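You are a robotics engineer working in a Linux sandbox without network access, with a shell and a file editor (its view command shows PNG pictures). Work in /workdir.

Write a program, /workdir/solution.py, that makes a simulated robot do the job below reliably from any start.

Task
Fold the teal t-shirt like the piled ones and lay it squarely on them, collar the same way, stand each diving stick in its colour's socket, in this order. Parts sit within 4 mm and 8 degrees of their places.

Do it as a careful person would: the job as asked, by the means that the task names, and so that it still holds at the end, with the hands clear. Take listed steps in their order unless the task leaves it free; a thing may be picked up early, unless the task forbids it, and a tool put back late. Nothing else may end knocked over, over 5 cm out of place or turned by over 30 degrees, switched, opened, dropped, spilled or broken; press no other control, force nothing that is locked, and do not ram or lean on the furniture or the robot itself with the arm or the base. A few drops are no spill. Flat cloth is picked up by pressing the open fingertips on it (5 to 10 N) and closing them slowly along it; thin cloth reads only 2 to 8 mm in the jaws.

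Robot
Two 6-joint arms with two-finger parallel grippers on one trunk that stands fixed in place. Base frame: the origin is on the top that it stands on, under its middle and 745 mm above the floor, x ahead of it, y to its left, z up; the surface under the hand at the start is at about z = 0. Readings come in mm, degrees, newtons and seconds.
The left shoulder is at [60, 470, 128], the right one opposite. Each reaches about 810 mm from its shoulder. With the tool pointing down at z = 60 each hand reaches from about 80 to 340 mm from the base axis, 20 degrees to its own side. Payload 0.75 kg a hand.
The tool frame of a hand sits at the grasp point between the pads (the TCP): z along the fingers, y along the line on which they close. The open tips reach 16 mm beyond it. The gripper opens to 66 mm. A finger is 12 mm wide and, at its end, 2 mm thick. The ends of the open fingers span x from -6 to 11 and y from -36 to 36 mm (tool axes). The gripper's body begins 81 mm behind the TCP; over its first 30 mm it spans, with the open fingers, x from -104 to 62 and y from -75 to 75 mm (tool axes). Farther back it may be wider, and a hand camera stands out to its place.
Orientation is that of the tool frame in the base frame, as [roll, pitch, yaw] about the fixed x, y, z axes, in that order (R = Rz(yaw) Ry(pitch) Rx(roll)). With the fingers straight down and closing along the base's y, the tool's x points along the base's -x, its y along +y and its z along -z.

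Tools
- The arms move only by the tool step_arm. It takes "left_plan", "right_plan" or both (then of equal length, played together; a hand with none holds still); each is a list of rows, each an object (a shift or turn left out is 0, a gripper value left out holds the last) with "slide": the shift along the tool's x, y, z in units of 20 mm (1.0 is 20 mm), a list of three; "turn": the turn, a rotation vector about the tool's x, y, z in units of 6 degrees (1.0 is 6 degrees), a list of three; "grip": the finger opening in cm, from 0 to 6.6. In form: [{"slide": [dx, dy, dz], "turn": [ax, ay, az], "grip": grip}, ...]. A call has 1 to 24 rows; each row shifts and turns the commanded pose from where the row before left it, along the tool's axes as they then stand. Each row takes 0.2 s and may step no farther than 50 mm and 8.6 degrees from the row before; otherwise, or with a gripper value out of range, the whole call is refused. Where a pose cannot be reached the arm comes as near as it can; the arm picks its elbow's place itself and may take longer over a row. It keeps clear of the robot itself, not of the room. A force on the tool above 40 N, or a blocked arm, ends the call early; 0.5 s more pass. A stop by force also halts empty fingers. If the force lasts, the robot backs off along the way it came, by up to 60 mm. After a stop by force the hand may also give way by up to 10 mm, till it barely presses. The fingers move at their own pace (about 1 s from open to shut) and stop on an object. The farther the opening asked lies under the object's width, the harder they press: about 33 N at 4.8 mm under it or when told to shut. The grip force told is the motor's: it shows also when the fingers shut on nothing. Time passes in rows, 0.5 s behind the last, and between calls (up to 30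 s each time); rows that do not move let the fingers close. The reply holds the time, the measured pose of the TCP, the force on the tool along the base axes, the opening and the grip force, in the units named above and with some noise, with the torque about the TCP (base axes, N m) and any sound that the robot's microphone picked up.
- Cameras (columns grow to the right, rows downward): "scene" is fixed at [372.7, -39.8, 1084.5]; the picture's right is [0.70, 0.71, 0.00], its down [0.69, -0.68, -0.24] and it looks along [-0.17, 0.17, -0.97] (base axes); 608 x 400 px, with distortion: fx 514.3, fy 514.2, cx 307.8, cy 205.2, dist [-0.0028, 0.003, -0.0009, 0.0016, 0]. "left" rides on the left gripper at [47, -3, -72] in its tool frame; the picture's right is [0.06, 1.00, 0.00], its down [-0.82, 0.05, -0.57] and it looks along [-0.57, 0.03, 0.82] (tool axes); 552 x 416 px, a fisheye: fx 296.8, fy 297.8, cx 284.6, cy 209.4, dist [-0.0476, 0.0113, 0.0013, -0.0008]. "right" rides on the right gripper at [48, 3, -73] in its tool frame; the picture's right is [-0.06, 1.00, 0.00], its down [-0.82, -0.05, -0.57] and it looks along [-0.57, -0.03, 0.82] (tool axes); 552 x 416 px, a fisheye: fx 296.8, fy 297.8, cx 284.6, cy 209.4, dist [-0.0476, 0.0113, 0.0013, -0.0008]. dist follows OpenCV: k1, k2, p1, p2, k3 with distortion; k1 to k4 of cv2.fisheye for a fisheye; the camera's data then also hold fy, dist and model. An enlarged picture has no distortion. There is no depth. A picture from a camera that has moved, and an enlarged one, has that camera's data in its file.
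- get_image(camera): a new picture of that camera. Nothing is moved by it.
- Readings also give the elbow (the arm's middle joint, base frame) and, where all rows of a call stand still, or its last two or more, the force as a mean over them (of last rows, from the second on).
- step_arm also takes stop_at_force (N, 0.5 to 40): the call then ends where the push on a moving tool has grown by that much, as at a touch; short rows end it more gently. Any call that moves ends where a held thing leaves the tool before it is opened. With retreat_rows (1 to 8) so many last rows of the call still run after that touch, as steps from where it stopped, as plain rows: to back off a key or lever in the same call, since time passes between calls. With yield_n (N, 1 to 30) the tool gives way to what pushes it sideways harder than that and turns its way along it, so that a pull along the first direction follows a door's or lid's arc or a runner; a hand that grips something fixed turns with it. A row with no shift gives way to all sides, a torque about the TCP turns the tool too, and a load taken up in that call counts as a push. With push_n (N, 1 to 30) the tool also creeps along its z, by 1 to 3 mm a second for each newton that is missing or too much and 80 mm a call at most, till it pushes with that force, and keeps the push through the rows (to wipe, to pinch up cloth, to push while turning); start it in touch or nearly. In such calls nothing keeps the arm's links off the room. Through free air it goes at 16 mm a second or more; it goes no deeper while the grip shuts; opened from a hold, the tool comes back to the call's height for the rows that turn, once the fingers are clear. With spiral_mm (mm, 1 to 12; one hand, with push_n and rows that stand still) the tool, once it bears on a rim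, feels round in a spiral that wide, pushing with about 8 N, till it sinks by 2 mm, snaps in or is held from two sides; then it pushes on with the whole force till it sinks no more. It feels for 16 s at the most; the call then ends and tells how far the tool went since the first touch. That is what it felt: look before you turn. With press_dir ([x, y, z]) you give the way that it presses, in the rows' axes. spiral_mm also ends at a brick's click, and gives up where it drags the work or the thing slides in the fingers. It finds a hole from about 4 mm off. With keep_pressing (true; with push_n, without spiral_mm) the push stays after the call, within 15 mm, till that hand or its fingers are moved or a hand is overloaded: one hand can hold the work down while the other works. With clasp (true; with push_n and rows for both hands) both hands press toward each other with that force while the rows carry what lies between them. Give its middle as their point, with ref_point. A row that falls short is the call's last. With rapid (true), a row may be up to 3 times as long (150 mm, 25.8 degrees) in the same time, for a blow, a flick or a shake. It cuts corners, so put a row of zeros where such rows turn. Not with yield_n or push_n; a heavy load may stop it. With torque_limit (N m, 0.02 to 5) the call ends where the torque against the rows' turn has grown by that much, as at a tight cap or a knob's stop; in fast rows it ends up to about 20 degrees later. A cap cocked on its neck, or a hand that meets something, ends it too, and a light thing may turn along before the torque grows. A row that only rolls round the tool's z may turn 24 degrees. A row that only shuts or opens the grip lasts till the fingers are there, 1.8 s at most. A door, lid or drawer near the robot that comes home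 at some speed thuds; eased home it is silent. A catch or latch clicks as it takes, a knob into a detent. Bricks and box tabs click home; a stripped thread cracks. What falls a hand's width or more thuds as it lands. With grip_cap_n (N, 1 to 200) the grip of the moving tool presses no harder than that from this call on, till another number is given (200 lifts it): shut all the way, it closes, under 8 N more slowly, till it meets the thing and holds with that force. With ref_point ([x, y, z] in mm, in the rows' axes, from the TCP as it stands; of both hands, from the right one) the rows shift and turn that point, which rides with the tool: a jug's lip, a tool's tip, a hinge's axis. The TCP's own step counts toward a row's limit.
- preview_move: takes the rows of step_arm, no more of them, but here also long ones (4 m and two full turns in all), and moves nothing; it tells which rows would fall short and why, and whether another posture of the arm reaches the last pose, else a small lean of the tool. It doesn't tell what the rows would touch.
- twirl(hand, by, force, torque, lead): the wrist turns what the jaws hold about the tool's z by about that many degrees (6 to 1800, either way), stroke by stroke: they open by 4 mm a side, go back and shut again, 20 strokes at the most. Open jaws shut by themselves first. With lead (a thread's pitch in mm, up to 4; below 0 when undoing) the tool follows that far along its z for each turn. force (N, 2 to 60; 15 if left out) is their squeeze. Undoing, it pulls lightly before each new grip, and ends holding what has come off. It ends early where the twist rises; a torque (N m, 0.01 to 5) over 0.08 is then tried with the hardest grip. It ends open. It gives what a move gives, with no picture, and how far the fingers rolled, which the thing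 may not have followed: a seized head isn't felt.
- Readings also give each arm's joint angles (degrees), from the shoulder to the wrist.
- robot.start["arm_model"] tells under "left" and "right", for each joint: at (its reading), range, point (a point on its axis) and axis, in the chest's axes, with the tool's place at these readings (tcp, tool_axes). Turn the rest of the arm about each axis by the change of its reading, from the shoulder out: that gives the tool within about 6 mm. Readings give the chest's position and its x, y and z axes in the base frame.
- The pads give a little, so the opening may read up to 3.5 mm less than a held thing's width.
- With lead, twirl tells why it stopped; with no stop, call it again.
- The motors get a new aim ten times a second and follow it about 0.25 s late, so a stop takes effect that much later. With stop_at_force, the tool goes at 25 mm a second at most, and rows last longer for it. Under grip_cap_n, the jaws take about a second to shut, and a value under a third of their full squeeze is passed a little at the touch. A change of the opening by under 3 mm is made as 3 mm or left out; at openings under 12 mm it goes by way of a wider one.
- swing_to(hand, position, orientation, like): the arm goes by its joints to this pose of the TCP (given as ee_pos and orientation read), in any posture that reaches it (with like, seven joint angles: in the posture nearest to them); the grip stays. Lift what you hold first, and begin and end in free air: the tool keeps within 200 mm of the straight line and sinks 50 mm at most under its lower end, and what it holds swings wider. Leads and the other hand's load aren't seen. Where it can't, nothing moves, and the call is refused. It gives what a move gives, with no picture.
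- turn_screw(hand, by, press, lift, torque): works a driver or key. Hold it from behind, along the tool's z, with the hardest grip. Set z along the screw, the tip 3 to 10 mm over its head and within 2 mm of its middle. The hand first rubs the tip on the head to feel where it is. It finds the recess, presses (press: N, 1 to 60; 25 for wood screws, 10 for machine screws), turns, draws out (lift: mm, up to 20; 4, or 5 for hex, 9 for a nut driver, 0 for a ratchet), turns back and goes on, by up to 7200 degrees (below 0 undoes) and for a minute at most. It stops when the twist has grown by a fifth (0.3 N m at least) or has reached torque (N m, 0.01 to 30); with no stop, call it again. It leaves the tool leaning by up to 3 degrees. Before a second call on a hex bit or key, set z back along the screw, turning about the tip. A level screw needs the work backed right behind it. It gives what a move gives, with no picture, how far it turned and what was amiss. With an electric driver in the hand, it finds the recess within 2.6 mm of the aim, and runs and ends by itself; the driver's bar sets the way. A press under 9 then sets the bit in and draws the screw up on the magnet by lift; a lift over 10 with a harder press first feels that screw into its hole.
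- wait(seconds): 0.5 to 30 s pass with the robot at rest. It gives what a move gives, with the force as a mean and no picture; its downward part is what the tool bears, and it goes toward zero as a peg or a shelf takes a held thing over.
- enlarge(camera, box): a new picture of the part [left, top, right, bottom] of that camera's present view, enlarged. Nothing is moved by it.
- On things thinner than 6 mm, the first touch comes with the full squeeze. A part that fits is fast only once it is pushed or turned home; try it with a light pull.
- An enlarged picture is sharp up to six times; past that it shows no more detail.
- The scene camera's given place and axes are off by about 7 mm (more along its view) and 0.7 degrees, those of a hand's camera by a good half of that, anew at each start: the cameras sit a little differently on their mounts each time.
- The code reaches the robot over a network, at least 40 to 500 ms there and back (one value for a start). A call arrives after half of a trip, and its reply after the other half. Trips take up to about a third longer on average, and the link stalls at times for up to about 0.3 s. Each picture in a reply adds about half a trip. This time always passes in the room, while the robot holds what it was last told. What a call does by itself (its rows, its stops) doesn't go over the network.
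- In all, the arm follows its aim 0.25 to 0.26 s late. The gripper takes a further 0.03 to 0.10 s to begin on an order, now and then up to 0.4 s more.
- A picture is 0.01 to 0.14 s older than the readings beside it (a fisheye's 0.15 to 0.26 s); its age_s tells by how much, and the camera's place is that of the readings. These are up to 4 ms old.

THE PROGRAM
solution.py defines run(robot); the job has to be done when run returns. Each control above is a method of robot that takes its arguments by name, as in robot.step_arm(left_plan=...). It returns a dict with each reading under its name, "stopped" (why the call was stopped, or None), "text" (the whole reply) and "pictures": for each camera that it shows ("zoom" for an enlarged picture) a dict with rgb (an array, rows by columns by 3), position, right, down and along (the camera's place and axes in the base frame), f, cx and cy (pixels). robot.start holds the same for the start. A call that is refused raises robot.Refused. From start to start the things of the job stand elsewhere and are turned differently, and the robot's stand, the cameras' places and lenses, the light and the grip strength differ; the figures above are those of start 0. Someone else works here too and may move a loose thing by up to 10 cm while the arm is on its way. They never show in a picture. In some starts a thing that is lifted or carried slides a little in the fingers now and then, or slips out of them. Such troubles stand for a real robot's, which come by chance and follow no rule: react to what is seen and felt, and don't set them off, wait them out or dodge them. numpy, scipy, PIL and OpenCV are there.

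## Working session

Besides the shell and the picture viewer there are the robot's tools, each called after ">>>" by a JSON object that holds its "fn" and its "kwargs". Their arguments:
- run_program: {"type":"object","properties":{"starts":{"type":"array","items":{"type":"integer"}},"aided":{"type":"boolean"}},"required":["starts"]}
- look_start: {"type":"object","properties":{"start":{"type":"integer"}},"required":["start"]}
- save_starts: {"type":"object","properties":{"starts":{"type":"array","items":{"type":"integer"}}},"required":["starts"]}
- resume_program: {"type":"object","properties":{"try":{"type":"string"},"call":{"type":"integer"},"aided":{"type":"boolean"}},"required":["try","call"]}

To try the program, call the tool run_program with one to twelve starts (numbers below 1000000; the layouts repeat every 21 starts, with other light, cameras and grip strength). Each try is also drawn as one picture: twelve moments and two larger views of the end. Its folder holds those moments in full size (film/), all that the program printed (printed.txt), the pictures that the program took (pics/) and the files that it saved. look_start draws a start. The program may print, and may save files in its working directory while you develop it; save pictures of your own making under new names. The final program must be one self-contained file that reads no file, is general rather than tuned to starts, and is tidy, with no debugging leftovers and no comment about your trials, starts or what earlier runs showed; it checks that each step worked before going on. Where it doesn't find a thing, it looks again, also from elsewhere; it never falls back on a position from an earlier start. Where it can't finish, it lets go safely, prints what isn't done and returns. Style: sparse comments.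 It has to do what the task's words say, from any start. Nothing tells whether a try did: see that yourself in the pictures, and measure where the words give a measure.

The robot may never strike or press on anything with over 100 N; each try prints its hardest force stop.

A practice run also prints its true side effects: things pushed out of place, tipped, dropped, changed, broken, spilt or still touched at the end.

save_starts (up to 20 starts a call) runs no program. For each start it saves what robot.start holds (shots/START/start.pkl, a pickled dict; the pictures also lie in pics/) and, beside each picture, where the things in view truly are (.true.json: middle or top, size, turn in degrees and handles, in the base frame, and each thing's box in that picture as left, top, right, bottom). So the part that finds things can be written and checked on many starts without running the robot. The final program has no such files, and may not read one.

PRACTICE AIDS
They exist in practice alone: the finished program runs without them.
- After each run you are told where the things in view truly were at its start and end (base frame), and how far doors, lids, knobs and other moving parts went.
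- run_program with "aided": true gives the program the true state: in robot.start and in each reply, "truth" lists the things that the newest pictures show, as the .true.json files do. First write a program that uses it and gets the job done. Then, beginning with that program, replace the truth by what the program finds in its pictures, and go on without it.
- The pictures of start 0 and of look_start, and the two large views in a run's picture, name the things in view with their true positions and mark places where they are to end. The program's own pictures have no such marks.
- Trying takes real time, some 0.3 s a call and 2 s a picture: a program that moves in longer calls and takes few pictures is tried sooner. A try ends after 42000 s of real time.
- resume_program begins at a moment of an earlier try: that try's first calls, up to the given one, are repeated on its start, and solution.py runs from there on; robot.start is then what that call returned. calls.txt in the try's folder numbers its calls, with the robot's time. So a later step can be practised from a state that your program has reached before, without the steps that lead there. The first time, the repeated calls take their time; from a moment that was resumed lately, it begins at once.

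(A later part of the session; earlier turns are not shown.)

```bash
cd /workdir/runs; sed -n '/^\[174 /,/^\[200 /p;/^\[237 /,/^\[262 /p;/^\[299 /,/^\[312 /p' 015_start101/log.txt | cut -c1-330; grep -n '^179\|^ *179' 015_start101/calls.txt | cut -c1-300; sed -n '/^\[344 /,$p' 015_start101/log.txt | grep -v 'pressed\|shut\|touch\|high\|over\|lifted\|low\|in hand\|mouth\|there' | cut -c1-200 | head -30
```

```text
[174 t=306.4 r=3474] survey right 3 area 102576 cut 0
[174 t=306.4 r=3474]    TRUE [[204, 48, 2], [53, -201, 2], [312, -373, 10], [442, 36, 11]] [391.0, -176.0, 2.0] {'top_z': 44.0, 'lies_open': 0.69}
[174 t=306.4 r=3474] collar None 5.102334 square 56.7 area 102576.0
[174 t=306.4 r=3474] HEM [39.6, -203.4] [299.8, -374.0] 311.1 half 139.0
[174 t=306.4 r=3474]   plan left cost 96.4 dips [38, 68, 68, 68, 70, 70, 70, 62, 50, 41, 28, 19, 5, 4, 2, 10, 15, 23, 35, 46, 51, 62, 70, 80, 90, 90, 70] trail 0.0
[174 t=306.4 r=3475]   plan right cost 22.1 dips [90, 90, 90, 90, 90, 90, 90, 80, 80, 70, 62, 46, 46, 43, 36, 43, 46, 62, 68, 80, 90, 90, 90, 90, 90, 90, 80] trail 0.0
[176 t=310.8 r=3485]   hover right edge off -2.8 shift [-6.0, -4.0]
[178 t=314.2 r=3496]   hover left edge off 2.0 shift [0.0, 0.0]
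[179 t=316.3 r=3501] STOP l:[160, -185, 53] F[0, -7, 0] w25.9 g0.2 r:[288, -362, 41] F[-1, -1, -5] w25.5 g0.2 stopped in row 6 (left hand): the arm was blocked (forearm on the robot's body); the commanded pose is now the measured one
[179 t=316.3 r=3501]    want left [48.0, -196.0, 9.1] at [159.8, -185.1, 52.8]
[180 t=317.1 r=3503] shut l:[160, -185, 56] F[2, 21, 1] w25.9 g0.0 
[181 t=318.3 r=3507] shut again l:[160, -185, 56] F[1, -5, 3] w0.0 g17.4 
[181 t=318.3 r=3507]    want right [290.0, -362.0, 2.0] at [288.6, -361.7, 40.9]
[182 t=321.9 r=3529] shut r:[295, -360, 21] F[2, 3, 3] w0.0 g17.4 
[185 t=325.4 r=3550]    want left [54.0, -190.0, 9.1] at [157.0, -183.7, 67.6]
[186 t=326.2 r=3552] shut l:[158, -184, 69] F[3, -9, -3] w40.0 g0.1 
[187 t=327.6 r=3556] shut again l:[158, -183, 71] F[3, 7, -4] w0.0 g17.7 
[187 t=327.6 r=3556]    want right [286.0, -342.0, 2.0] at [292.2, -352.6, 45.7]
[188 t=331.5 r=3594] shut r:[289, -340, 17] F[0, 1, 5] w0.7 g0.0 
[189 t=332.3 r=3609] shut again r:[289, -340, 16] F[0, 1, 5] w0.7 g0.0 
[192 t=335.9 r=3660]    want left [60.0, -186.0, 9.1] at [147.8, -185.2, 95.8]
[193 t=336.7 r=3663] shut l:[148, -185, 98] F[3, 6, -4] w54.4 g0.1 
[194 t=338.3 r=3667] shut again l:[148, -184, 100] F[3, 9, -3] w0.0 g16.7 
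[194 t=338.3 r=3667]    want right [274.0, -322.0, 2.0] at [283.4, -334.5, 39.5]
[195 t=341.9 r=3715] shut r:[278, -320, 16] F[0, 1, 5] w4.4 g3.7 
[199 t=347.3 r=3818] UPSET the fingers did not take the cloth
[206 t=357.0 r=3846] survey right 3 area 102140 cut 0
[206 t=357.0 r=3846]    TRUE [[204, 48, 2], [53, -201, 2], [318, -367, 11], [442, 36, 11]] [391.0, -176.0, 2.0] {'top_z': 45.0, 'lies_open': 0.7}
[206 t=357.0 r=3846] collar None 5.170104 square 57.2 area 102140.0
[206 t=357.0 r=3846] HEM [38.4, -199.6] [303.2, -370.5] 315.2 half 139.0
[206 t=357.0 r=3847]   plan left cost 93.7 dips [38, 68, 68, 68, 70, 70, 70, 62, 50, 41, 28, 19, 5, 4, 2, 10, 15, 23, 35, 46, 51, 62, 70, 80, 90, 90, 70] trail 0.0
[206 t=357.0 r=3848]   plan right cost 22.2 dips [90, 90, 90, 90, 90, 90, 90, 80, 80, 70, 62, 46, 46, 43, 36, 43, 46, 62, 68, 80, 90, 90, 90, 90, 90, 90, 80] trail 0.0
[208 t=363.1 r=3866]   hover right edge off -2.0 shift [-2.0, 0.0]
[210 t=366.5 r=3875]   hover left edge off 2.0 shift [0.0, 0.0]
[211 t=368.7 r=3881] STOP l:[161, -183, 53] F[-1, -7, 1] w25.9 g0.0 r:[295, -358, 46] F[2, 1, -2] w25.9 g0.1 stopped in row 6 (left hand): the arm was blocked (forearm on the robot's body); the commanded pose is now the measured one
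[211 t=368.7 r=3881]    want left [47.3, -194.0, 9.1] at [160.9, -183.5, 53.1]
[212 t=369.5 r=3883] shut l:[161, -183, 57] F[4, 20, 1] w25.9 g0.1 
[213 t=370.7 r=3886] shut again l:[161, -183, 57] F[3, 20, 2] w0.0 g17.5 
[213 t=370.7 r=3886]    want right [294.0, -358.0, 2.0] at [295.2, -358.2, 45.8]
[214 t=374.5 r=3913] shut r:[298, -356, 20] F[1, 1, 4] w0.0 g17.2 
[217 t=378.4 r=3940]    want left [53.0, -189.0, 9.1] at [157.1, -182.4, 69.4]
[218 t=379.2 r=3942] shut l:[157, -182, 70] F[3, 1, -4] w40.0 g0.0 
[219 t=380.6 r=3945] shut again l:[157, -183, 70] F[3, -2, -3] w0.0 g17.3 
[219 t=380.6 r=3945]    want right [288.0, -344.0, 2.0] at [295.0, -352.3, 42.4]
[220 t=384.2 r=3968] shut r:[291, -343, 19] F[-2, -2, 3] w0.0 g16.1 
[223 t=387.8 r=3990]    want left [60.0, -186.0, 9.1] at [151.3, -183.0, 94.8]
[224 t=388.6 r=3992] shut l:[151, -183, 95] F[3, 5, -5] w54.0 g0.1 
[225 t=390.1 r=3996] shut again l:[151, -184, 96] F[2, -10, -2] w0.0 g15.4 
[225 t=390.1 r=3996]    want right [278.0, -326.0, 2.0] at [287.9, -336.0, 42.5]
[226 t=393.6 r=4025] shut r:[280, -326, 20] F[-2, -3, 2] w1.9 g21.8 
[230 t=399.7 r=4103] UPSET the fingers did not take the cloth
[237 t=409.3 r=4133] survey right 3 area 102152 cut 0
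[237 t=409.3 r=4133] survey right 3 area 102152 cut 0
[237 t=409.3 r=4133]    TRUE [[204, 48, 2], [53, -201, 2], [315, -370, 10], [442, 36, 11]] [391.0, -176.0, 2.0] {'top_z': 46.0, 'lies_open': 0.7}
[237 t=409.3 r=4133]    TRUE [[204, 48, 2], [53, -201, 2], [315, -370, 10], [442, 36, 11]] [391.0, -176.0, 2.0] {'top_z': 46.0, 'lies_open': 0.7}
[237 t=409.3 r=4133] collar None 5.089904 square 56.7 area 102152.0
[237 t=409.3 r=4133] collar None 5.089904 square 56.7 area 102152.0
[237 t=409.3 r=4133] HEM [40.9, -202.9] [300.2, -373.2] 310.2 half 139.0
[237 t=409.3 r=4133] HEM [40.9, -202.9] [300.2, -373.2] 310.2 half 139.0
[237 t=409.3 r=4134]   plan left cost 96.4 dips [38, 68, 68, 68, 70, 70, 70, 62, 50, 41, 28, 19, 5, 4, 2, 10, 15, 23, 35, 46, 51, 62, 70, 80, 90, 90, 70] trail 0.0
[237 t=409.3 r=4134]   plan left cost 96.4 dips [38, 68, 68, 68, 70, 70, 70, 62, 50, 41, 28, 19, 5, 4, 2, 10, 15, 23, 35, 46, 51, 62, 70, 80, 90, 90, 70] trail 0.0
[237 t=409.3 r=4135]   plan right cost 22.1 dips [90, 90, 90, 90, 90, 90, 90, 80, 80, 70, 62, 46, 46, 43, 36, 43, 46, 62, 68, 80, 90, 90, 90, 90, 90, 90, 80] trail 0.0
[237 t=409.3 r=4135]   plan right cost 22.1 dips [90, 90, 90, 90, 90, 90, 90, 80, 80, 70, 62, 46, 46, 43, 36, 43, 46, 62, 68, 80, 90, 90, 90, 90, 90, 90, 80] trail 0.0
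[239 t=415.1 r=4151]   hover right edge off -2.0 shift [0.0, -2.0]
[239 t=415.1 r=4151]   hover right edge off -2.0 shift [0.0, -2.0]
[241 t=418.5 r=4161]   hover left edge off 2.0 shift [0.0, 0.0]
[241 t=418.5 r=4161]   hover left edge off 2.0 shift [0.0, 0.0]
[242 t=420.4 r=4166]    want left [48.0, -196.0, 9.1] at [160.3, -187.6, 54.5]
[242 t=420.4 r=4166]    want left [48.0, -196.0, 9.1] at [160.3, -187.6, 54.5]
[243 t=421.2 r=4167] shut l:[160, -188, 55] F[4, 21, 2] w25.9 g0.1 
[243 t=421.2 r=4167] shut l:[160, -188, 55] F[4, 21, 2] w25.9 g0.1 
[244 t=422.4 r=4170] shut again l:[161, -188, 55] F[2, 22, 2] w0.0 g17.0 
[244 t=422.4 r=4170] shut again l:[161, -188, 55] F[2, 22, 2] w0.0 g17.0 
[244 t=422.4 r=4170]    want right [292.0, -362.0, 2.0] at [293.1, -360.6, 43.3]
[244 t=422.4 r=4170]    want right [292.0, -362.0, 2.0] at [293.1, -360.6, 43.3]
[245 t=426.0 r=4195] shut r:[293, -361, 17] F[-3, -1, 4] w0.0 g17.2 
[245 t=426.0 r=4195] shut r:[293, -361, 17] F[-3, -1, 4] w0.0 g17.2 
[248 t=429.8 r=4230]    want left [55.0, -191.0, 9.1] at [159.6, -187.9, 63.0]
[248 t=429.8 r=4230]    want left [55.0, -191.0, 9.1] at [159.6, -187.9, 63.0]
[249 t=430.6 r=4231] shut l:[160, -188, 64] F[4, 4, -6] w40.0 g0.1 
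[249 t=430.6 r=4231] shut l:[160, -188, 64] F[4, 4, -6] w40.0 g0.1 
[250 t=432.1 r=4234] shut again l:[160, -188, 65] F[2, -16, -3] w0.0 g17.1 
[250 t=432.1 r=4234] shut again l:[160, -188, 65] F[2, -16, -3] w0.0 g17.1 
[250 t=432.1 r=4234]    want right [284.0, -344.0, 2.0] at [289.9, -355.7, 40.0]
[250 t=432.1 r=4234]    want right [284.0, -344.0, 2.0] at [289.9, -355.7, 40.0]
[251 t=435.6 r=4252] shut r:[288, -343, 19] F[0, 0, 3] w0.0 g15.3 
[251 t=435.6 r=4252] shut r:[288, -343, 19] F[0, 0, 3] w0.0 g15.3 
[254 t=439.1 r=4270]    want left [60.0, -186.0, 9.1] at [151.0, -188.4, 90.8]
[254 t=439.1 r=4270]    want left [60.0, -186.0, 9.1] at [151.0, -188.4, 90.8]
[255 t=439.9 r=4272] shut l:[151, -188, 91] F[2, 2, -4] w54.0 g0.0 
[255 t=439.9 r=4272] shut l:[151, -188, 91] F[2, 2, -4] w54.0 g0.0 
[256 t=441.3 r=4275] shut again l:[151, -188, 92] F[4, 2, -4] w0.0 g16.2 
[256 t=441.3 r=4275] shut again l:[151, -188, 92] F[4, 2, -4] w0.0 g16.2 
[256 t=441.3 r=4275]    want right [274.0, -328.0, 2.0] at [282.7, -337.4, 40.8]
[256 t=441.3 r=4275]    want right [274.0, -328.0, 2.0] at [282.7, -337.4, 40.8]
[257 t=444.9 r=4300] shut r:[277, -326, 20] F[1, 1, 4] w1.9 g22.7 
[257 t=444.9 r=4300] shut r:[277, -326, 20] F[1, 1, 4] w1.9 g22.7 
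[261 t=450.8 r=4365] UPSET the fingers did not take the cloth
[261 t=450.8 r=4365] UPSET the fingers did not take the cloth
[268 t=460.4 r=4389] survey right 3 area 102248 cut 0
[268 t=460.4 r=4389] survey right 3 area 102248 cut 0
[268 t=460.4 r=4389]    TRUE [[204, 48, 2], [53, -201, 2], [312, -371, 9], [442, 36, 11]] [391.0, -176.0, 2.0] {'top_z': 46.0, 'lies_open': 0.7}
[268 t=460.4 r=4389]    TRUE [[204, 48, 2], [53, -201, 2], [312, -371, 9], [442, 36, 11]] [391.0, -176.0, 2.0] {'top_z': 46.0, 'lies_open': 0.7}
[268 t=460.4 r=4389] collar None 5.137672 square 55.9 area 102248.0
[268 t=460.4 r=4389] collar None 5.137672 square 55.9 area 102248.0
[268 t=460.4 r=4389] DRAW OUT [294.9, -375.7] -77.9 lead [284.9, -379.1] collar 3.9895372 [0, 0]
[268 t=460.4 r=4389] DRAW OUT [294.9, -375.7] -77.9 lead [284.9, -379.1] collar 3.9895372 [0, 0]
[270 t=464.4 r=4399]   hover right edge off 2.8 shift [0.0, -4.0]
[270 t=464.4 r=4399]   hover right edge off 2.8 shift [0.0, -4.0]
[271 t=465.6 r=4404]    want right [280.0, -346.0, 2.0] at [282.0, -344.6, 5.0]
[271 t=465.6 r=4404]    want right [280.0, -346.0, 2.0] at [282.0, -344.6, 5.0]
[272 t=468.1 r=4443] shut r:[281, -346, 1] F[-1, 0, 10] w5.5 g10.3 
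[272 t=468.1 r=4443] shut r:[281, -346, 1] F[-1, 0, 10] w5.5 g10.3 
[272 t=468.1 r=4443]    nudged right [298.8, -533.8, 500.0] [308.5, -536.3, 500.0] 0.0
[272 t=468.1 r=4443]    nudged right [298.8, -533.8, 500.0] [308.5, -536.3, 500.0] 0.0
[273 t=472.6 r=4518] carried r:[325, -543, 487] F[0, -1, -6] w4.8 g22.1 
[273 t=472.6 r=4518] carried r:[325, -543, 487] F[0, -1, -6] w4.8 g22.1 
[274 t=476.6 r=4590] carried r:[382, -136, 17] F[-5, -8, 1] w4.4 g22.4 
[274 t=476.6 r=4590] carried r:[382, -136, 17] F[-5, -8, 1] w4.4 g22.4 
[280 t=483.1 r=4621] survey right 2 area 52028 cut 0
[280 t=483.1 r=4621] survey right 2 area 52028 cut 0
[280 t=483.1 r=4621]    TRUE [[368, -549, 2], [376, -387, 1], [397, -96, 13], [336, -420, 1]] [416.0, -304.0, 2.0] {'top_z': 47.0, 'lies_open': 0.39}
[280 t=483.1 r=4621]    TRUE [[368, -549, 2], [376, -387, 1], [397, -96, 13], [336, -420, 1]] [416.0, -304.0, 2.0] {'top_z': 47.0, 'lies_open': 0.39}
[280 t=483.1 r=4621] DIAGONAL [400.8, -100.3] [352.0, -581.3] 415.0
[280 t=483.1 r=4621] DIAGONAL [400.8, -100.3] [352.0, -581.3] 415.0
[280 t=483.1 r=4621]   plan left cost 6.9 dips [50, 50, 44, 56, 62, 70, 70, 80, 80, 80, 80, 80, 80, 80, 80, 80, 80] trail 0.0
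[280 t=483.1 r=4621]   plan left cost 6.9 dips [50, 50, 44, 56, 62, 70, 70, 80, 80, 80, 80, 80, 80, 80, 80, 80, 80] trail 0.0
[280 t=483.1 r=4622]   plan right cost 4.0 dips [90, 90, 90, 90, 90, 90, 90, 90, 90, 90, 90, 90, 90, 90, 90, 90, 90] trail 0.0
[280 t=483.1 r=4622]   plan right cost 4.0 dips [90, 90, 90, 90, 90, 90, 90, 90, 90, 90, 90, 90, 90, 90, 90, 90, 90] trail 0.0
[282 t=487.1 r=4631]   hover right edge off -2.0 shift [0.0, 4.0]
[282 t=487.1 r=4631]   hover right edge off -2.0 shift [0.0, 4.0]
[284 t=490.4 r=4639]   hover left edge off -2.0 shift [15.0, 14.0]
[284 t=490.4 r=4639]   hover left edge off -2.0 shift [15.0, 14.0]
[285 t=491.6 r=4645]    want left [397.0, -120.0, 7.8] at [394.7, -120.1, 6.5]
[285 t=491.6 r=4645]    want left [397.0, -120.0, 7.8] at [394.7, -120.1, 6.5]
[286 t=494.0 r=4678] shut l:[398, -124, 2] F[3, -2, 10] w4.4 g7.0 
[286 t=494.0 r=4678] shut l:[398, -124, 2] F[3, -2, 10] w4.4 g7.0 
[286 t=494.0 r=4678]    want right [354.0, -562.0, 2.0] at [355.2, -565.0, 2.0]
[286 t=494.0 r=4678]    want right [354.0, -562.0, 2.0] at [355.2, -565.0, 2.0]
[287 t=496.5 r=4714] shut r:[355, -564, 2] F[-2, 0, 12] w3.3 g22.3 
[287 t=496.5 r=4714] shut r:[355, -564, 2] F[-2, 0, 12] w3.3 g22.3 
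[288 t=501.2 r=4867] carried l:[185, 111, 325] F[6, -13, 9] w4.1 g5.9 r:[40, -277, 333] F[2, -4, -7] w3.3 g22.3 
[288 t=501.2 r=4867] carried l:[185, 111, 325] F[6, -13, 9] w4.1 g5.9 r:[40, -277, 333] F[2, -4, -7] w3.3 g22.3 
[289 t=504.0 r=4954] carried l:[432, 25, 31] F[-14, 13, -1] w4.1 g6.5 r:[283, -360, 19] F[-6, -3, 1] w3.3 g21.6 
[289 t=504.0 r=4954] carried l:[432, 25, 31] F[-14, 13, -1] w4.1 g6.5 r:[283, -360, 19] F[-6, -3, 1] w3.3 g21.6 
[290 t=504.8 r=4973]    goal [431.9, 25.0, 25.0] [290.0, -365.0, 25.0] off [0.8, -0.6, 6.1] [0.8, 0.7, -2.6]
[290 t=504.8 r=4973]    goal [431.9, 25.0, 25.0] [290.0, -365.0, 25.0] off [0.8, -0.6, 6.1] [0.8, 0.7, -2.6]
[299 t=516.2 r=5057] survey right 3 area 85088 cut 0
[299 t=516.2 r=5057] survey right 3 area 85088 cut 0
[299 t=516.2 r=5057] survey right 3 area 85088 cut 0
[299 t=516.2 r=5057]    TRUE [[306, -345, 13], [199, -178, 2], [457, 27, 15], [52, -187, 1]] [204.0, 23.0, 2.0] {'top_z': 40.0, 'lies_open': 0.59}
[299 t=516.2 r=5057]    TRUE [[306, -345, 13], [199, -178, 2], [457, 27, 15], [52, -187, 1]] [204.0, 23.0, 2.0] {'top_z': 40.0, 'lies_open': 0.59}
[299 t=516.2 r=5057]    TRUE [[306, -345, 13], [199, -178, 2], [457, 27, 15], [52, -187, 1]] [204.0, 23.0, 2.0] {'top_z': 40.0, 'lies_open': 0.59}
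[299 t=516.2 r=5057] collar None inf square -39.7 area 85088.0
[299 t=516.2 r=5057] collar None inf square -39.7 area 85088.0
[299 t=516.2 r=5057] collar None inf square -39.7 area 85088.0
[299 t=516.2 r=5057] HEM [245.9, 54.6] [42.7, -190.0] 318.0 half 139.0
[299 t=516.2 r=5057] HEM [245.9, 54.6] [42.7, -190.0] 318.0 half 139.0
[299 t=516.2 r=5057] HEM [245.9, 54.6] [42.7, -190.0] 318.0 half 139.0
[299 t=516.2 r=5057]   plan left cost 55.3 dips [90, 90, 90, 90, 90, 80, 70, 62, 50, 38, 28, 19, 5, 4, 2, 10, 15, 23, 35, 46, 56, 70, 80, 90, 90, 90, 70] trail 0.0
[299 t=516.2 r=5057]   plan left cost 55.3 dips [90, 90, 90, 90, 90, 80, 70, 62, 50, 38, 28, 19, 5, 4, 2, 10, 15, 23, 35, 46, 56, 70, 80, 90, 90, 90, 70] trail 0.0
[299 t=516.2 r=5057]   plan left cost 55.3 dips [90, 90, 90, 90, 90, 80, 70, 62, 50, 38, 28, 19, 5, 4, 2, 10, 15, 23, 35, 46, 56, 70, 80, 90, 90, 90, 70] trail 0.0
[299 t=516.2 r=5058]   plan right cost 22.3 dips [90, 90, 90, 90, 90, 90, 90, 90, 80, 70, 62, 46, 46, 43, 36, 43, 46, 62, 68, 80, 90, 90, 90, 90, 90, 90, 80] trail 0.0
[299 t=516.2 r=5058]   plan right cost 22.3 dips [90, 90, 90, 90, 90, 90, 90, 90, 80, 70, 62, 46, 46, 43, 36, 43, 46, 62, 68, 80, 90, 90, 90, 90, 90, 90, 80] trail 0.0
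[299 t=516.2 r=5058]   plan right cost 22.3 dips [90, 90, 90, 90, 90, 90, 90, 90, 80, 70, 62, 46, 46, 43, 36, 43, 46, 62, 68, 80, 90, 90, 90, 90, 90, 90, 80] trail 0.0
[301 t=520.1 r=5070]   hover right edge off -2.0 shift [0.0, 0.0]
[301 t=520.1 r=5070]   hover right edge off -2.0 shift [0.0, 0.0]
[301 t=520.1 r=5070]   hover right edge off -2.0 shift [0.0, 0.0]
[303 t=523.6 r=5080]   hover left edge off 2.0 shift [3.0, 4.0]
[303 t=523.6 r=5080]   hover left edge off 2.0 shift [3.0, 4.0]
[303 t=523.6 r=5080]   hover left edge off 2.0 shift [3.0, 4.0]
< truncated lines 172-224 >
...red one
[331 t=570.2 r=5659] carried l:[601, -29, 314] F[-7, 5, -4] w3.0 g21.8 r:[595, -298, 326] F[5, 2, 4] w0.0 g17.2 stopped in row 5 (right hand): the held thing left the tool; the commanded pose is now the measured one
[334 t=576.5 r=5733]    nudged left [380.6, -160.6, 381.2] [380.6, -160.6, 381.2] 12.0
[334 t=576.5 r=5733]    nudged left [380.6, -160.6, 381.2] [380.6, -160.6, 381.2] 12.0
[337 t=583.3 r=5815] UPSET the shirt slipped out of the fingers
[337 t=583.3 r=5815] UPSET the shirt slipped out of the fingers
[344 t=593.2 r=5837] survey right 3 area 40848 cut 0
[344 t=593.2 r=5837] survey right 3 area 40848 cut 0
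[344 t=593.2 r=5837]    TRUE [[520, -212, -42], [538, -139, -71], [436, -79, 9], [293, -160, 6]] [339.0, -15.0, 2.0] {'top_z': 55.0, 'lies_open': 0.31}
[344 t=593.2 r=5837]    TRUE [[520, -212, -42], [538, -139, -71], [436, -79, 9], [293, -160, 6]] [339.0, -15.0, 2.0] {'top_z': 55.0, 'lies_open': 0.31}
[344 t=593.2 r=5837] TROUBLE dev time
[344 t=593.2 r=5837] TROUBLE dev time
[348 t=600.5 r=5851] plan pink [11, 9, 8, 7, 11, 10, 13, 12]
[348 t=600.5 r=5851] plan pink [11, 9, 8, 7, 11, 10, 13, 12]
[350 t=605.5 r=5861] over l:[384, 414, 19] F[2, -1, 5] w35.9 g0.1 
[350 t=605.5 r=5861] over l:[384, 414, 19] F[2, -1, 5] w35.9 g0.1 
[351 t=605.5 r=5863]   there pink [100.0, 0.0]
[351 t=605.5 r=5863]   there pink [100.0, 0.0]
[352 t=607.7 r=5867] touch l:[384, 415, 1] F[1, -2, 8] w36.3 g0.3 
[352 t=607.7 r=5867] touch l:[384, 415, 1] F[1, -2, 8] w36.3 g0.3 
[353 t=608.9 r=5871] shut l:[383, 414, 2] F[0, -2, 10] w17.8 g21.8 
[353 t=608.9 r=5871] shut l:[383, 414, 2] F[0, -2, 10] w17.8 g21.8 
[354 t=610.3 r=5875] lifted l:[382, 416, 145] F[2, 0, -7] w17.8 g22.0 
[354 t=610.3 r=5875] lifted l:[382, 416, 145] F[2, 0, -7] w17.8 g22.0 
[356 t=614.5 r=5887] high l:[255, 439, 240] F[-1, 0, 4] w17.8 g21.9 
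[356 t=614.5 r=5887] high l:[255, 439, 240] F[-1, 0, 4] w17.8 g21.9 
[357 t=614.5 r=5889]   in hand [0.3, 0.6, -2.3] 0.4 [True, True]
[357 t=614.5 r=5889]   in hand [0.3, 0.6, -2.3] 0.4 [True, True]
[357 t=614.5 r=5889]   mouth [0.2, -0.4] 0.6579566
[357 t=614.5 r=5889]   mouth [0.2, -0.4] 0.6579566
[362 t=618.3 r=5902]   low off [-1.9, 0.0, 7.2] TRUE [-1.0, 2.0] 11.0 tilt 179 cam [0.0, 1.0]
[362 t=618.3 r=5902]   low off [-1.9, 0.0, 7.2] TRUE [-1.0, 2.0] 11.0 tilt 179 cam [0.0, 1.0]
[363 t=620.6 r=5908]   pressed 32.8 [0.8, 1.1, 4.2] 17.8
[363 t=620.6 r=5908]   pressed 32.8 [0.8, 1.1, 4.2] 17.8
[364 t=622.8 r=5914]   pressed 20.4 [-0.6, -0.5, 4.4] 17.8
[364 t=622.8 r=5914]   pressed 20.4 [-0.6, -0.5, 4.4] 17.8
[365 t=625.0 r=5919]   pressed 6.9 [0.9, 1.6, 4.5] 17.8
[365 t=625.0 r=5919]   pressed 6.9 [0.9, 1.6, 4.5] 17.8
[369 t=631.5 r=5935] plan yellow [19, 17, 15, 13, -2, 8, 15, 13]
[369 t=631.5 r=5935] plan yellow [19, 17, 15, 13, -2, 8, 15, 13]
[369 t=631.5 r=5935]    nudged left [482.9, 252.0, 190.0] [482.9, 252.0, 190.0] 8.0
[369 t=631.5 r=5935]    nudged left [482.9, 252.0, 190.0] [482.9, 252.0, 190.0] 8.0
[371 t=637.3 r=5945] over l:[482, 263, 17] F[3, -3, 3] w35.5 g0.0 
[371 t=637.3 r=5945] over l:[482, 263, 17] F[3, -3, 3] w35.5 g0.0 
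[372 t=637.3 r=5947]   there yellow [100.0, 0.0]
[372 t=637.3 r=5947]   there yellow [100.0, 0.0]
[373 t=639.5 r=5950] touch l:[482, 263, 3] F[0, -1, 11] w35.9 g0.7 
[373 t=639.5 r=5950] touch l:[482, 263, 3] F[0, -1, 11] w35.9 g0.7 
[374 t=640.7 r=5953] shut l:[480, 262, 3] F[1, -4, 13] w17.8 g22.0 
[374 t=640.7 r=5953] shut l:[480, 262, 3] F[1, -4, 13] w17.8 g22.0 
[375 t=642.1 r=5956] lifted l:[482, 264, 134] F[3, -3, -7] w17.8 g22.2 
[375 t=642.1 r=5956] lifted l:[482, 264, 134] F[3, -3, -7] w17.8 g22.2 
[375 t=642.1 r=5956]    nudged left [482.4, 253.6, 250.0] [482.4, 253.6, 250.0] 12.0
[375 t=642.1 r=5956]    nudged left [482.4, 253.6, 250.0] [482.4, 253.6, 250.0] 12.0
[377 t=646.3 r=5966] high l:[253, 490, 240] F[0, 0, 4] w17.8 g21.5 
[377 t=646.3 r=5966] high l:[253, 490, 240] F[0, 0, 4] w17.8 g21.5 
[378 t=646.3 r=5967]   in hand [0.3, -0.2, -0.2] 0.3 [False, True]
[378 t=646.3 r=5967]   in hand [0.3, -0.2, -0.2] 0.3 [False, True]
[378 t=646.3 r=5967]   mouth [-0.4, -1.1] 0.66557276
[378 t=646.3 r=5967]   mouth [-0.4, -1.1] 0.66557276
[383 t=649.9 r=5977]   low off [-1.7, -0.3, 6.3] TRUE [-1.0, 0.0] 8.0 tilt 180 cam [0.1, 1.0]
[383 t=649.9 r=5977]   low off [-1.7, -0.3, 6.3] TRUE [-1.0, 0.0] 8.0 tilt 180 cam [0.1, 1.0]
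[384 t=652.3 r=5982]   pressed 33.1 [2.0, 0.6, 3.6] 17.8
[384 t=652.3 r=5982]   pressed 33.1 [2.0, 0.6, 3.6] 17.8
[385 t=654.5 r=5988]   pressed 23.3 [0.7, 1.0, 4.3] 17.8
[385 t=654.5 r=5988]   pressed 23.3 [0.7, 1.0, 4.3] 17.8
[386 t=656.7 r=5993]   pressed 11.8 [0.1, 0.1, 3.9] 17.8
[386 t=656.7 r=5993]   pressed 11.8 [0.1, 0.1, 3.9] 17.8
[387 t=658.9 r=5998]   pressed 4.4 [0.0, 1.9, 13.1] 17.8
[387 t=658.9 r=5998]   pressed 4.4 [0.0, 1.9, 13.1] 17.8
[391 t=666.0 r=6014] plan green [None, None, None, None, None, None, None, None]
[391 t=666.0 r=6014] plan green [None, None, None, None, None, None, None, None]
[393 t=667.3 r=6018] plan green [None, None, None, None, None, None, None, None]
[393 t=667.3 r=6018] plan green [None, None, None, None, None, None, None, None]
[395 t=668.7 r=6021] plan green [None, None, None, None, None, None, None, None]
[395 t=668.7 r=6021] plan green [None, None, None, None, None, None, None, None]
[397 t=670.7 r=6026] plan purple [None, None, None, None, None, None, None, None]
[397 t=670.7 r=6026] plan purple [None, None, None, None, None, None, None, None]
[399 t=672.1 r=6030] plan purple [None, None, None, None, None, None, None, None]
[399 t=672.1 r=6030] plan purple [None, None, None, None, None, None, None, None]
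[401 t=673.5 r=6034] plan purple [None, None, None, None, None, None, None, None]
[401 t=673.5 r=6034] plan purple [None, None, None, None, None, None, None, None]
[403 t=675.4 r=6039] plan red [19, 17, 15, 11, 13, 13, 15, 11]
[403 t=675.4 r=6039] plan red [19, 17, 15, 11, 13, 13, 15, 11]
[405 t=680.6 r=6047] over l:[431, 490, 18] F[2, 2, 3] w35.5 g0.1 
[405 t=680.6 r=6047] over l:[431, 490, 18] F[2, 2, 3] w35.5 g0.1 
[406 t=680.6 r=6049]   there red [100.0, 0.0]
[406 t=680.6 r=6049]   there red [100.0, 0.0]
[407 t=682.8 r=6053] touch l:[431, 490, 4] F[-1, 2, 12] w36.3 g0.6 
[407 t=682.8 r=6053] touch l:[431, 490, 4] F[-1, 2, 12] w36.3 g0.6 
[408 t=684.0 r=6055] shut l:[429, 491, 4] F[-2, 4, 13] w17.8 g22.3 
[408 t=684.0 r=6055] shut l:[429, 491, 4] F[-2, 4, 13] w17.8 g22.3 
[409 t=685.4 r=6058] lifted l:[428, 489, 142] F[2, 1, -7] w17.8 g21.9 
[409 t=685.4 r=6058] lifted l:[428, 489, 142] F[2, 1, -7] w17.8 g21.9 
[411 t=691.6 r=6073] high l:[299, 489, 240] F[4, 3, 4] w17.8 g22.3 
[411 t=691.6 r=6073] high l:[299, 489, 240] F[4, 3, 4] w17.8 g22.3 
[412 t=691.6 r=6074]   in hand [0.2, -0.1, 0.3] 0.2 [False, True]
[412 t=691.6 r=6074]   in hand [0.2, -0.1, 0.3] 0.2 [False, True]
[412 t=691.6 r=6074]   mouth [0.2, 1.0] 0.5237265
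[412 t=691.6 r=6074]   mouth [0.2, 1.0] 0.5237265
[415 t=693.9 r=6081]   low off [0.5, -0.2, 7.5] TRUE [2.0, 0.0] 9.0 tilt 1 cam [0.3, 1.0]
[415 t=693.9 r=6081]   low off [0.5, -0.2, 7.5] TRUE [2.0, 0.0] 9.0 tilt 1 cam [0.3, 1.0]
[416 t=696.2 r=6086]   pressed 29.1 [0.1, 0.8, 4.4] 17.8
[416 t=696.2 r=6086]   pressed 29.1 [0.1, 0.8, 4.4] 17.8
[417 t=698.4 r=6094]   pressed 14.2 [0.6, 0.6, 4.5] 17.8
[417 t=698.4 r=6094]   pressed 14.2 [0.6, 0.6, 4.5] 17.8
[418 t=700.6 r=6100]   pressed 3.9 [0.9, 1.6, 14.0] 17.8
[418 t=700.6 r=6100]   pressed 3.9 [0.9, 1.6, 14.0] 17.8
[422 t=706.5 r=6113] plan blue [19, 17, 12, -5, 19, 17, 12, -5]
[422 t=706.5 r=6113] plan blue [19, 17, 12, -5, 19, 17, 12, -5]
[425 t=712.5 r=6125] over l:[480, 486, 14] F[7, 3, -3] w35.5 g0.1 
[425 t=712.5 r=6125] over l:[480, 486, 14] F[7, 3, -3] w35.5 g0.1 
[426 t=712.5 r=6126]   there blue [100.0, 0.0]
[426 t=712.5 r=6126]   there blue [100.0, 0.0]
[427 t=714.8 r=6131] touch l:[480, 486, 4] F[0, 1, 8] w36.3 g0.0 
[427 t=714.8 r=6131] touch l:[480, 486, 4] F[0, 1, 8] w36.3 g0.0 
[428 t=716.0 r=6135] shut l:[478, 486, 3] F[-4, 1, 11] w17.8 g21.5 
[428 t=716.0 r=6135] shut l:[478, 486, 3] F[-4, 1, 11] w17.8 g21.5 
[429 t=717.4 r=6139] lifted l:[479, 484, 142] F[2, 1, -6] w17.8 g21.6 
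[429 t=717.4 r=6139] lifted l:[479, 484, 142] F[2, 1, -6] w17.8 g21.6 
[432 t=722.6 r=6152] high l:[299, 472, 238] F[-5, 2, -2] w17.8 g22.0 
[432 t=722.6 r=6152] high l:[299, 472, 238] F[-5, 2, -2] w17.8 g22.0 
[433 t=722.6 r=6154]   in hand [0.2, 0.1, -0.9] 0.3 [False, True]
[433 t=722.6 r=6154]   in hand [0.2, 0.1, -0.9] 0.3 [False, True]
[433 t=722.6 r=6154]   mouth [-2.2, 1.1] 0.6114587
[433 t=722.6 r=6154]   mouth [-2.2, 1.1] 0.6114587
[436 t=724.7 r=6160]   low off [0.0, -0.5, 7.6] TRUE [-1.0, -1.0] 11.0 tilt 1 cam [0.3, -1.0]
[436 t=724.7 r=6160]   low off [0.0, -0.5, 7.6] TRUE [-1.0, -1.0] 11.0 tilt 1 cam [0.3, -1.0]
[437 t=727.0 r=6165]   pressed 29.1 [1.3, 0.1, 4.0] 17.8
[437 t=727.0 r=6165]   pressed 29.1 [1.3, 0.1, 4.0] 17.8
[438 t=729.2 r=6172]   pressed 15.4 [0.3, 0.0, 4.2] 17.8
[438 t=729.2 r=6172]   pressed 15.4 [0.3, 0.0, 4.2] 17.8
[439 t=731.4 r=6178]   pressed 3.2 [0.8, -0.7, 6.8] 17.8
[439 t=731.4 r=6178]   pressed 3.2 [0.8, -0.7, 6.8] 17.8
[443 t=736.6 r=6190] check pink 100.0
[443 t=736.6 r=6190] check pink 100.0
[443 t=736.6 r=6190] check yellow 100.0
[443 t=736.6 r=6190] check yellow 100.0
[443 t=736.6 r=6190] check blue 100.0
[443 t=736.6 r=6190] check blue 100.0
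[443 t=736.6 r=6190] check red 100.0
[443 t=736.6 r=6190] check red 100.0
[445 t=739.0 r=6195] plan green [None, None, None, None, None, None, None, None]
[445 t=739.0 r=6195] plan green [None, None, None, None, None, None, None, None]
[447 t=740.4 r=6199] plan green [None, None, None, None, None, None, None, None]
[447 t=740.4 r=6199] plan green [None, None, None, None, None, None, None, None]
[449 t=741.7 r=6203] plan green [None, None, None, None, None, None, None, None]
[449 t=741.7 r=6203] plan green [None, None, None, None, None, None, None, None]
[451 t=743.7 r=6209] plan purple [None, None, None, None, None, None, None, None]
[451 t=743.7 r=6209] plan purple [None, None, None, None, None, None, None, None]
[453 t=745.0 r=6213] plan purple [None, None, None, None, None, None, None, None]
[453 t=745.0 r=6213] plan purple [None, None, None, None, None, None, None, None]
[455 t=746.4 r=6217] plan purple [None, None, None, None, None, None, None, None]
[455 t=746.4 r=6217] plan purple [None, None, None, None, None, None, None, None]
[457 t=748.4 r=6221] check pink 100.0
[457 t=748.4 r=6221] check pink 100.0
[457 t=748.4 r=6221] check yellow 100.0
[457 t=748.4 r=6221] check yellow 100.0
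[457 t=748.4 r=6221] check blue 100.0
[457 t=748.4 r=6221] check blue 100.0
[457 t=748.4 r=6221] check red 100.0
[457 t=748.4 r=6221] check red 100.0
[459 t=750.7 r=6228] plan green [None, None, None, None, None, None, None, None]
[459 t=750.7 r=6228] plan green [None, None, None, None, None, None, None, None]
[461 t=752.1 r=6232] plan green [None, None, None, None, None, None, None, None]
[461 t=752.1 r=6232] plan green [None, None, None, None, None, None, None, None]
[463 t=753.5 r=6235] plan green [None, None, None, None, None, None, None, None]
[463 t=753.5 r=6235] plan green [None, None, None, None, None, None, None, None]
[465 t=755.5 r=6241] plan purple [None, None, None, None, None, None, None, None]
[465 t=755.5 r=6241] plan purple [None, None, None, None, None, None, None, None]
[467 t=756.8 r=6245] plan purple [None, None, None, None, None, None, None, None]
[467 t=756.8 r=6245] plan purple [None, None, None, None, None, None, None, None]
[469 t=758.2 r=6249] plan purple [None, None, None, None, None, None, None, None]
[469 t=758.2 r=6249] plan purple [None, None, None, None, None, None, None, None]
[471 t=760.2 r=6256] check pink 100.0
[471 t=760.2 r=6256] check pink 100.0
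[471 t=760.2 r=6256] check yellow 100.0
[471 t=760.2 r=6256] check yellow 100.0
[471 t=760.2 r=6256] check blue 100.0
[471 t=760.2 r=6256] check blue 100.0
[471 t=760.2 r=6256] check red 100.0
[471 t=760.2 r=6256] check red 100.0
[471 t=760.2 r=6256] TROUBLE not standing in their sockets: the purple, green stick
[471 t=760.2 r=6256] TROUBLE not standing in their sockets: the purple, green stick
[473 t=762.8 r=6262] END [('teal t-shirt', [412.0, -142.0, 14.0], None), ('red diving stick', [296.0, 510.0, 66.0], 0), ('yellow diving stick', [245.0, 510.0, 66.0], 180), ('green diving stick', [318.0, 198.0, 8.0], 90), ('blue diving stick', [295.0, 459.0, 66.0], 0), ('pink diving stick', [244.0, 460.0, 66.0], 180), ('purple di
[473 t=762.8 r=6262] END [('teal t-shirt', [412.0, -142.0, 14.0], None), ('red diving stick', [296.0, 510.0, 66.0], 0), ('yellow diving stick', [245.0, 510.0, 66.0], 180), ('green diving stick', [318.0, 198.0, 8.0], 90), ('blue diving stick', [295.0, 459.0, 66.0], 0), ('pink diving stick', [244.0, 460.0, 66.0], 180), ('purple di
179:179 316.3 s step_arm
[344 t=593.2 r=5837] survey right 3 area 40848 cut 0
[344 t=593.2 r=5837]    TRUE [[520, -212, -42], [538, -139, -71], [436, -79, 9], [293, -160, 6]] [339.0, -15.0, 2.0] {'top_z': 55.0, 'lies_open': 0.31}
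[344 t=593.2 r=5837] TROUBLE dev time
[348 t=600.5 r=5851] plan pink [11, 9, 8, 7, 11, 10, 13, 12]
[369 t=631.5 r=5935]    nudged left [482.9, 252.0, 190.0] [482.9, 252.0, 190.0] 8.0
[375 t=642.1 r=5956]    nudged left [482.4, 253.6, 250.0] [482.4, 253.6, 250.0] 12.0
[391 t=666.0 r=6014] plan green [None, None, None, None, None, None, None, None]
[393 t=667.3 r=6018] plan green [None, None, None, None, None, None, None, None]
[395 t=668.7 r=6021] plan green [None, None, None, None, None, None, None, None]
[397 t=670.7 r=6026] plan purple [None, None, None, None, None, None, None, None]
[399 t=672.1 r=6030] plan purple [None, None, None, None, None, None, None, None]
[401 t=673.5 r=6034] plan purple [None, None, None, None, None, None, None, None]
[403 t=675.4 r=6039] plan red [19, 17, 15, 11, 13, 13, 15, 11]
[422 t=706.5 r=6113] plan blue [19, 17, 12, -5, 19, 17, 12, -5]
[443 t=736.6 r=6190] check pink 100.0
[443 t=736.6 r=6190] check blue 100.0
[443 t=736.6 r=6190] check red 100.0
[445 t=739.0 r=6195] plan green [None, None, None, None, None, None, None, None]
[447 t=740.4 r=6199] plan green [None, None, None, None, None, None, None, None]
[449 t=741.7 r=6203] plan green [None, None, None, None, None, None, None, None]
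[451 t=743.7 r=6209] plan purple [None, None, None, None, None, None, None, None]
[453 t=745.0 r=6213] plan purple [None, None, None, None, None, None, None, None]
[455 t=746.4 r=6217] plan purple [None, None, None, None, None, None, None, None]
[457 t=748.4 r=6221] check pink 100.0
[457 t=748.4 r=6221] check blue 100.0
[457 t=748.4 r=6221] check red 100.0
[459 t=750.7 r=6228] plan green [None, None, None, None, None, None, None, None]
[461 t=752.1 r=6232] plan green [None, None, None, None, None, None, None, None]
[463 t=753.5 r=6235] plan green [None, None, None, None, None, None, None, None]
[465 t=755.5 r=6241] plan purple [None, None, None, None, None, None, None, None]
```

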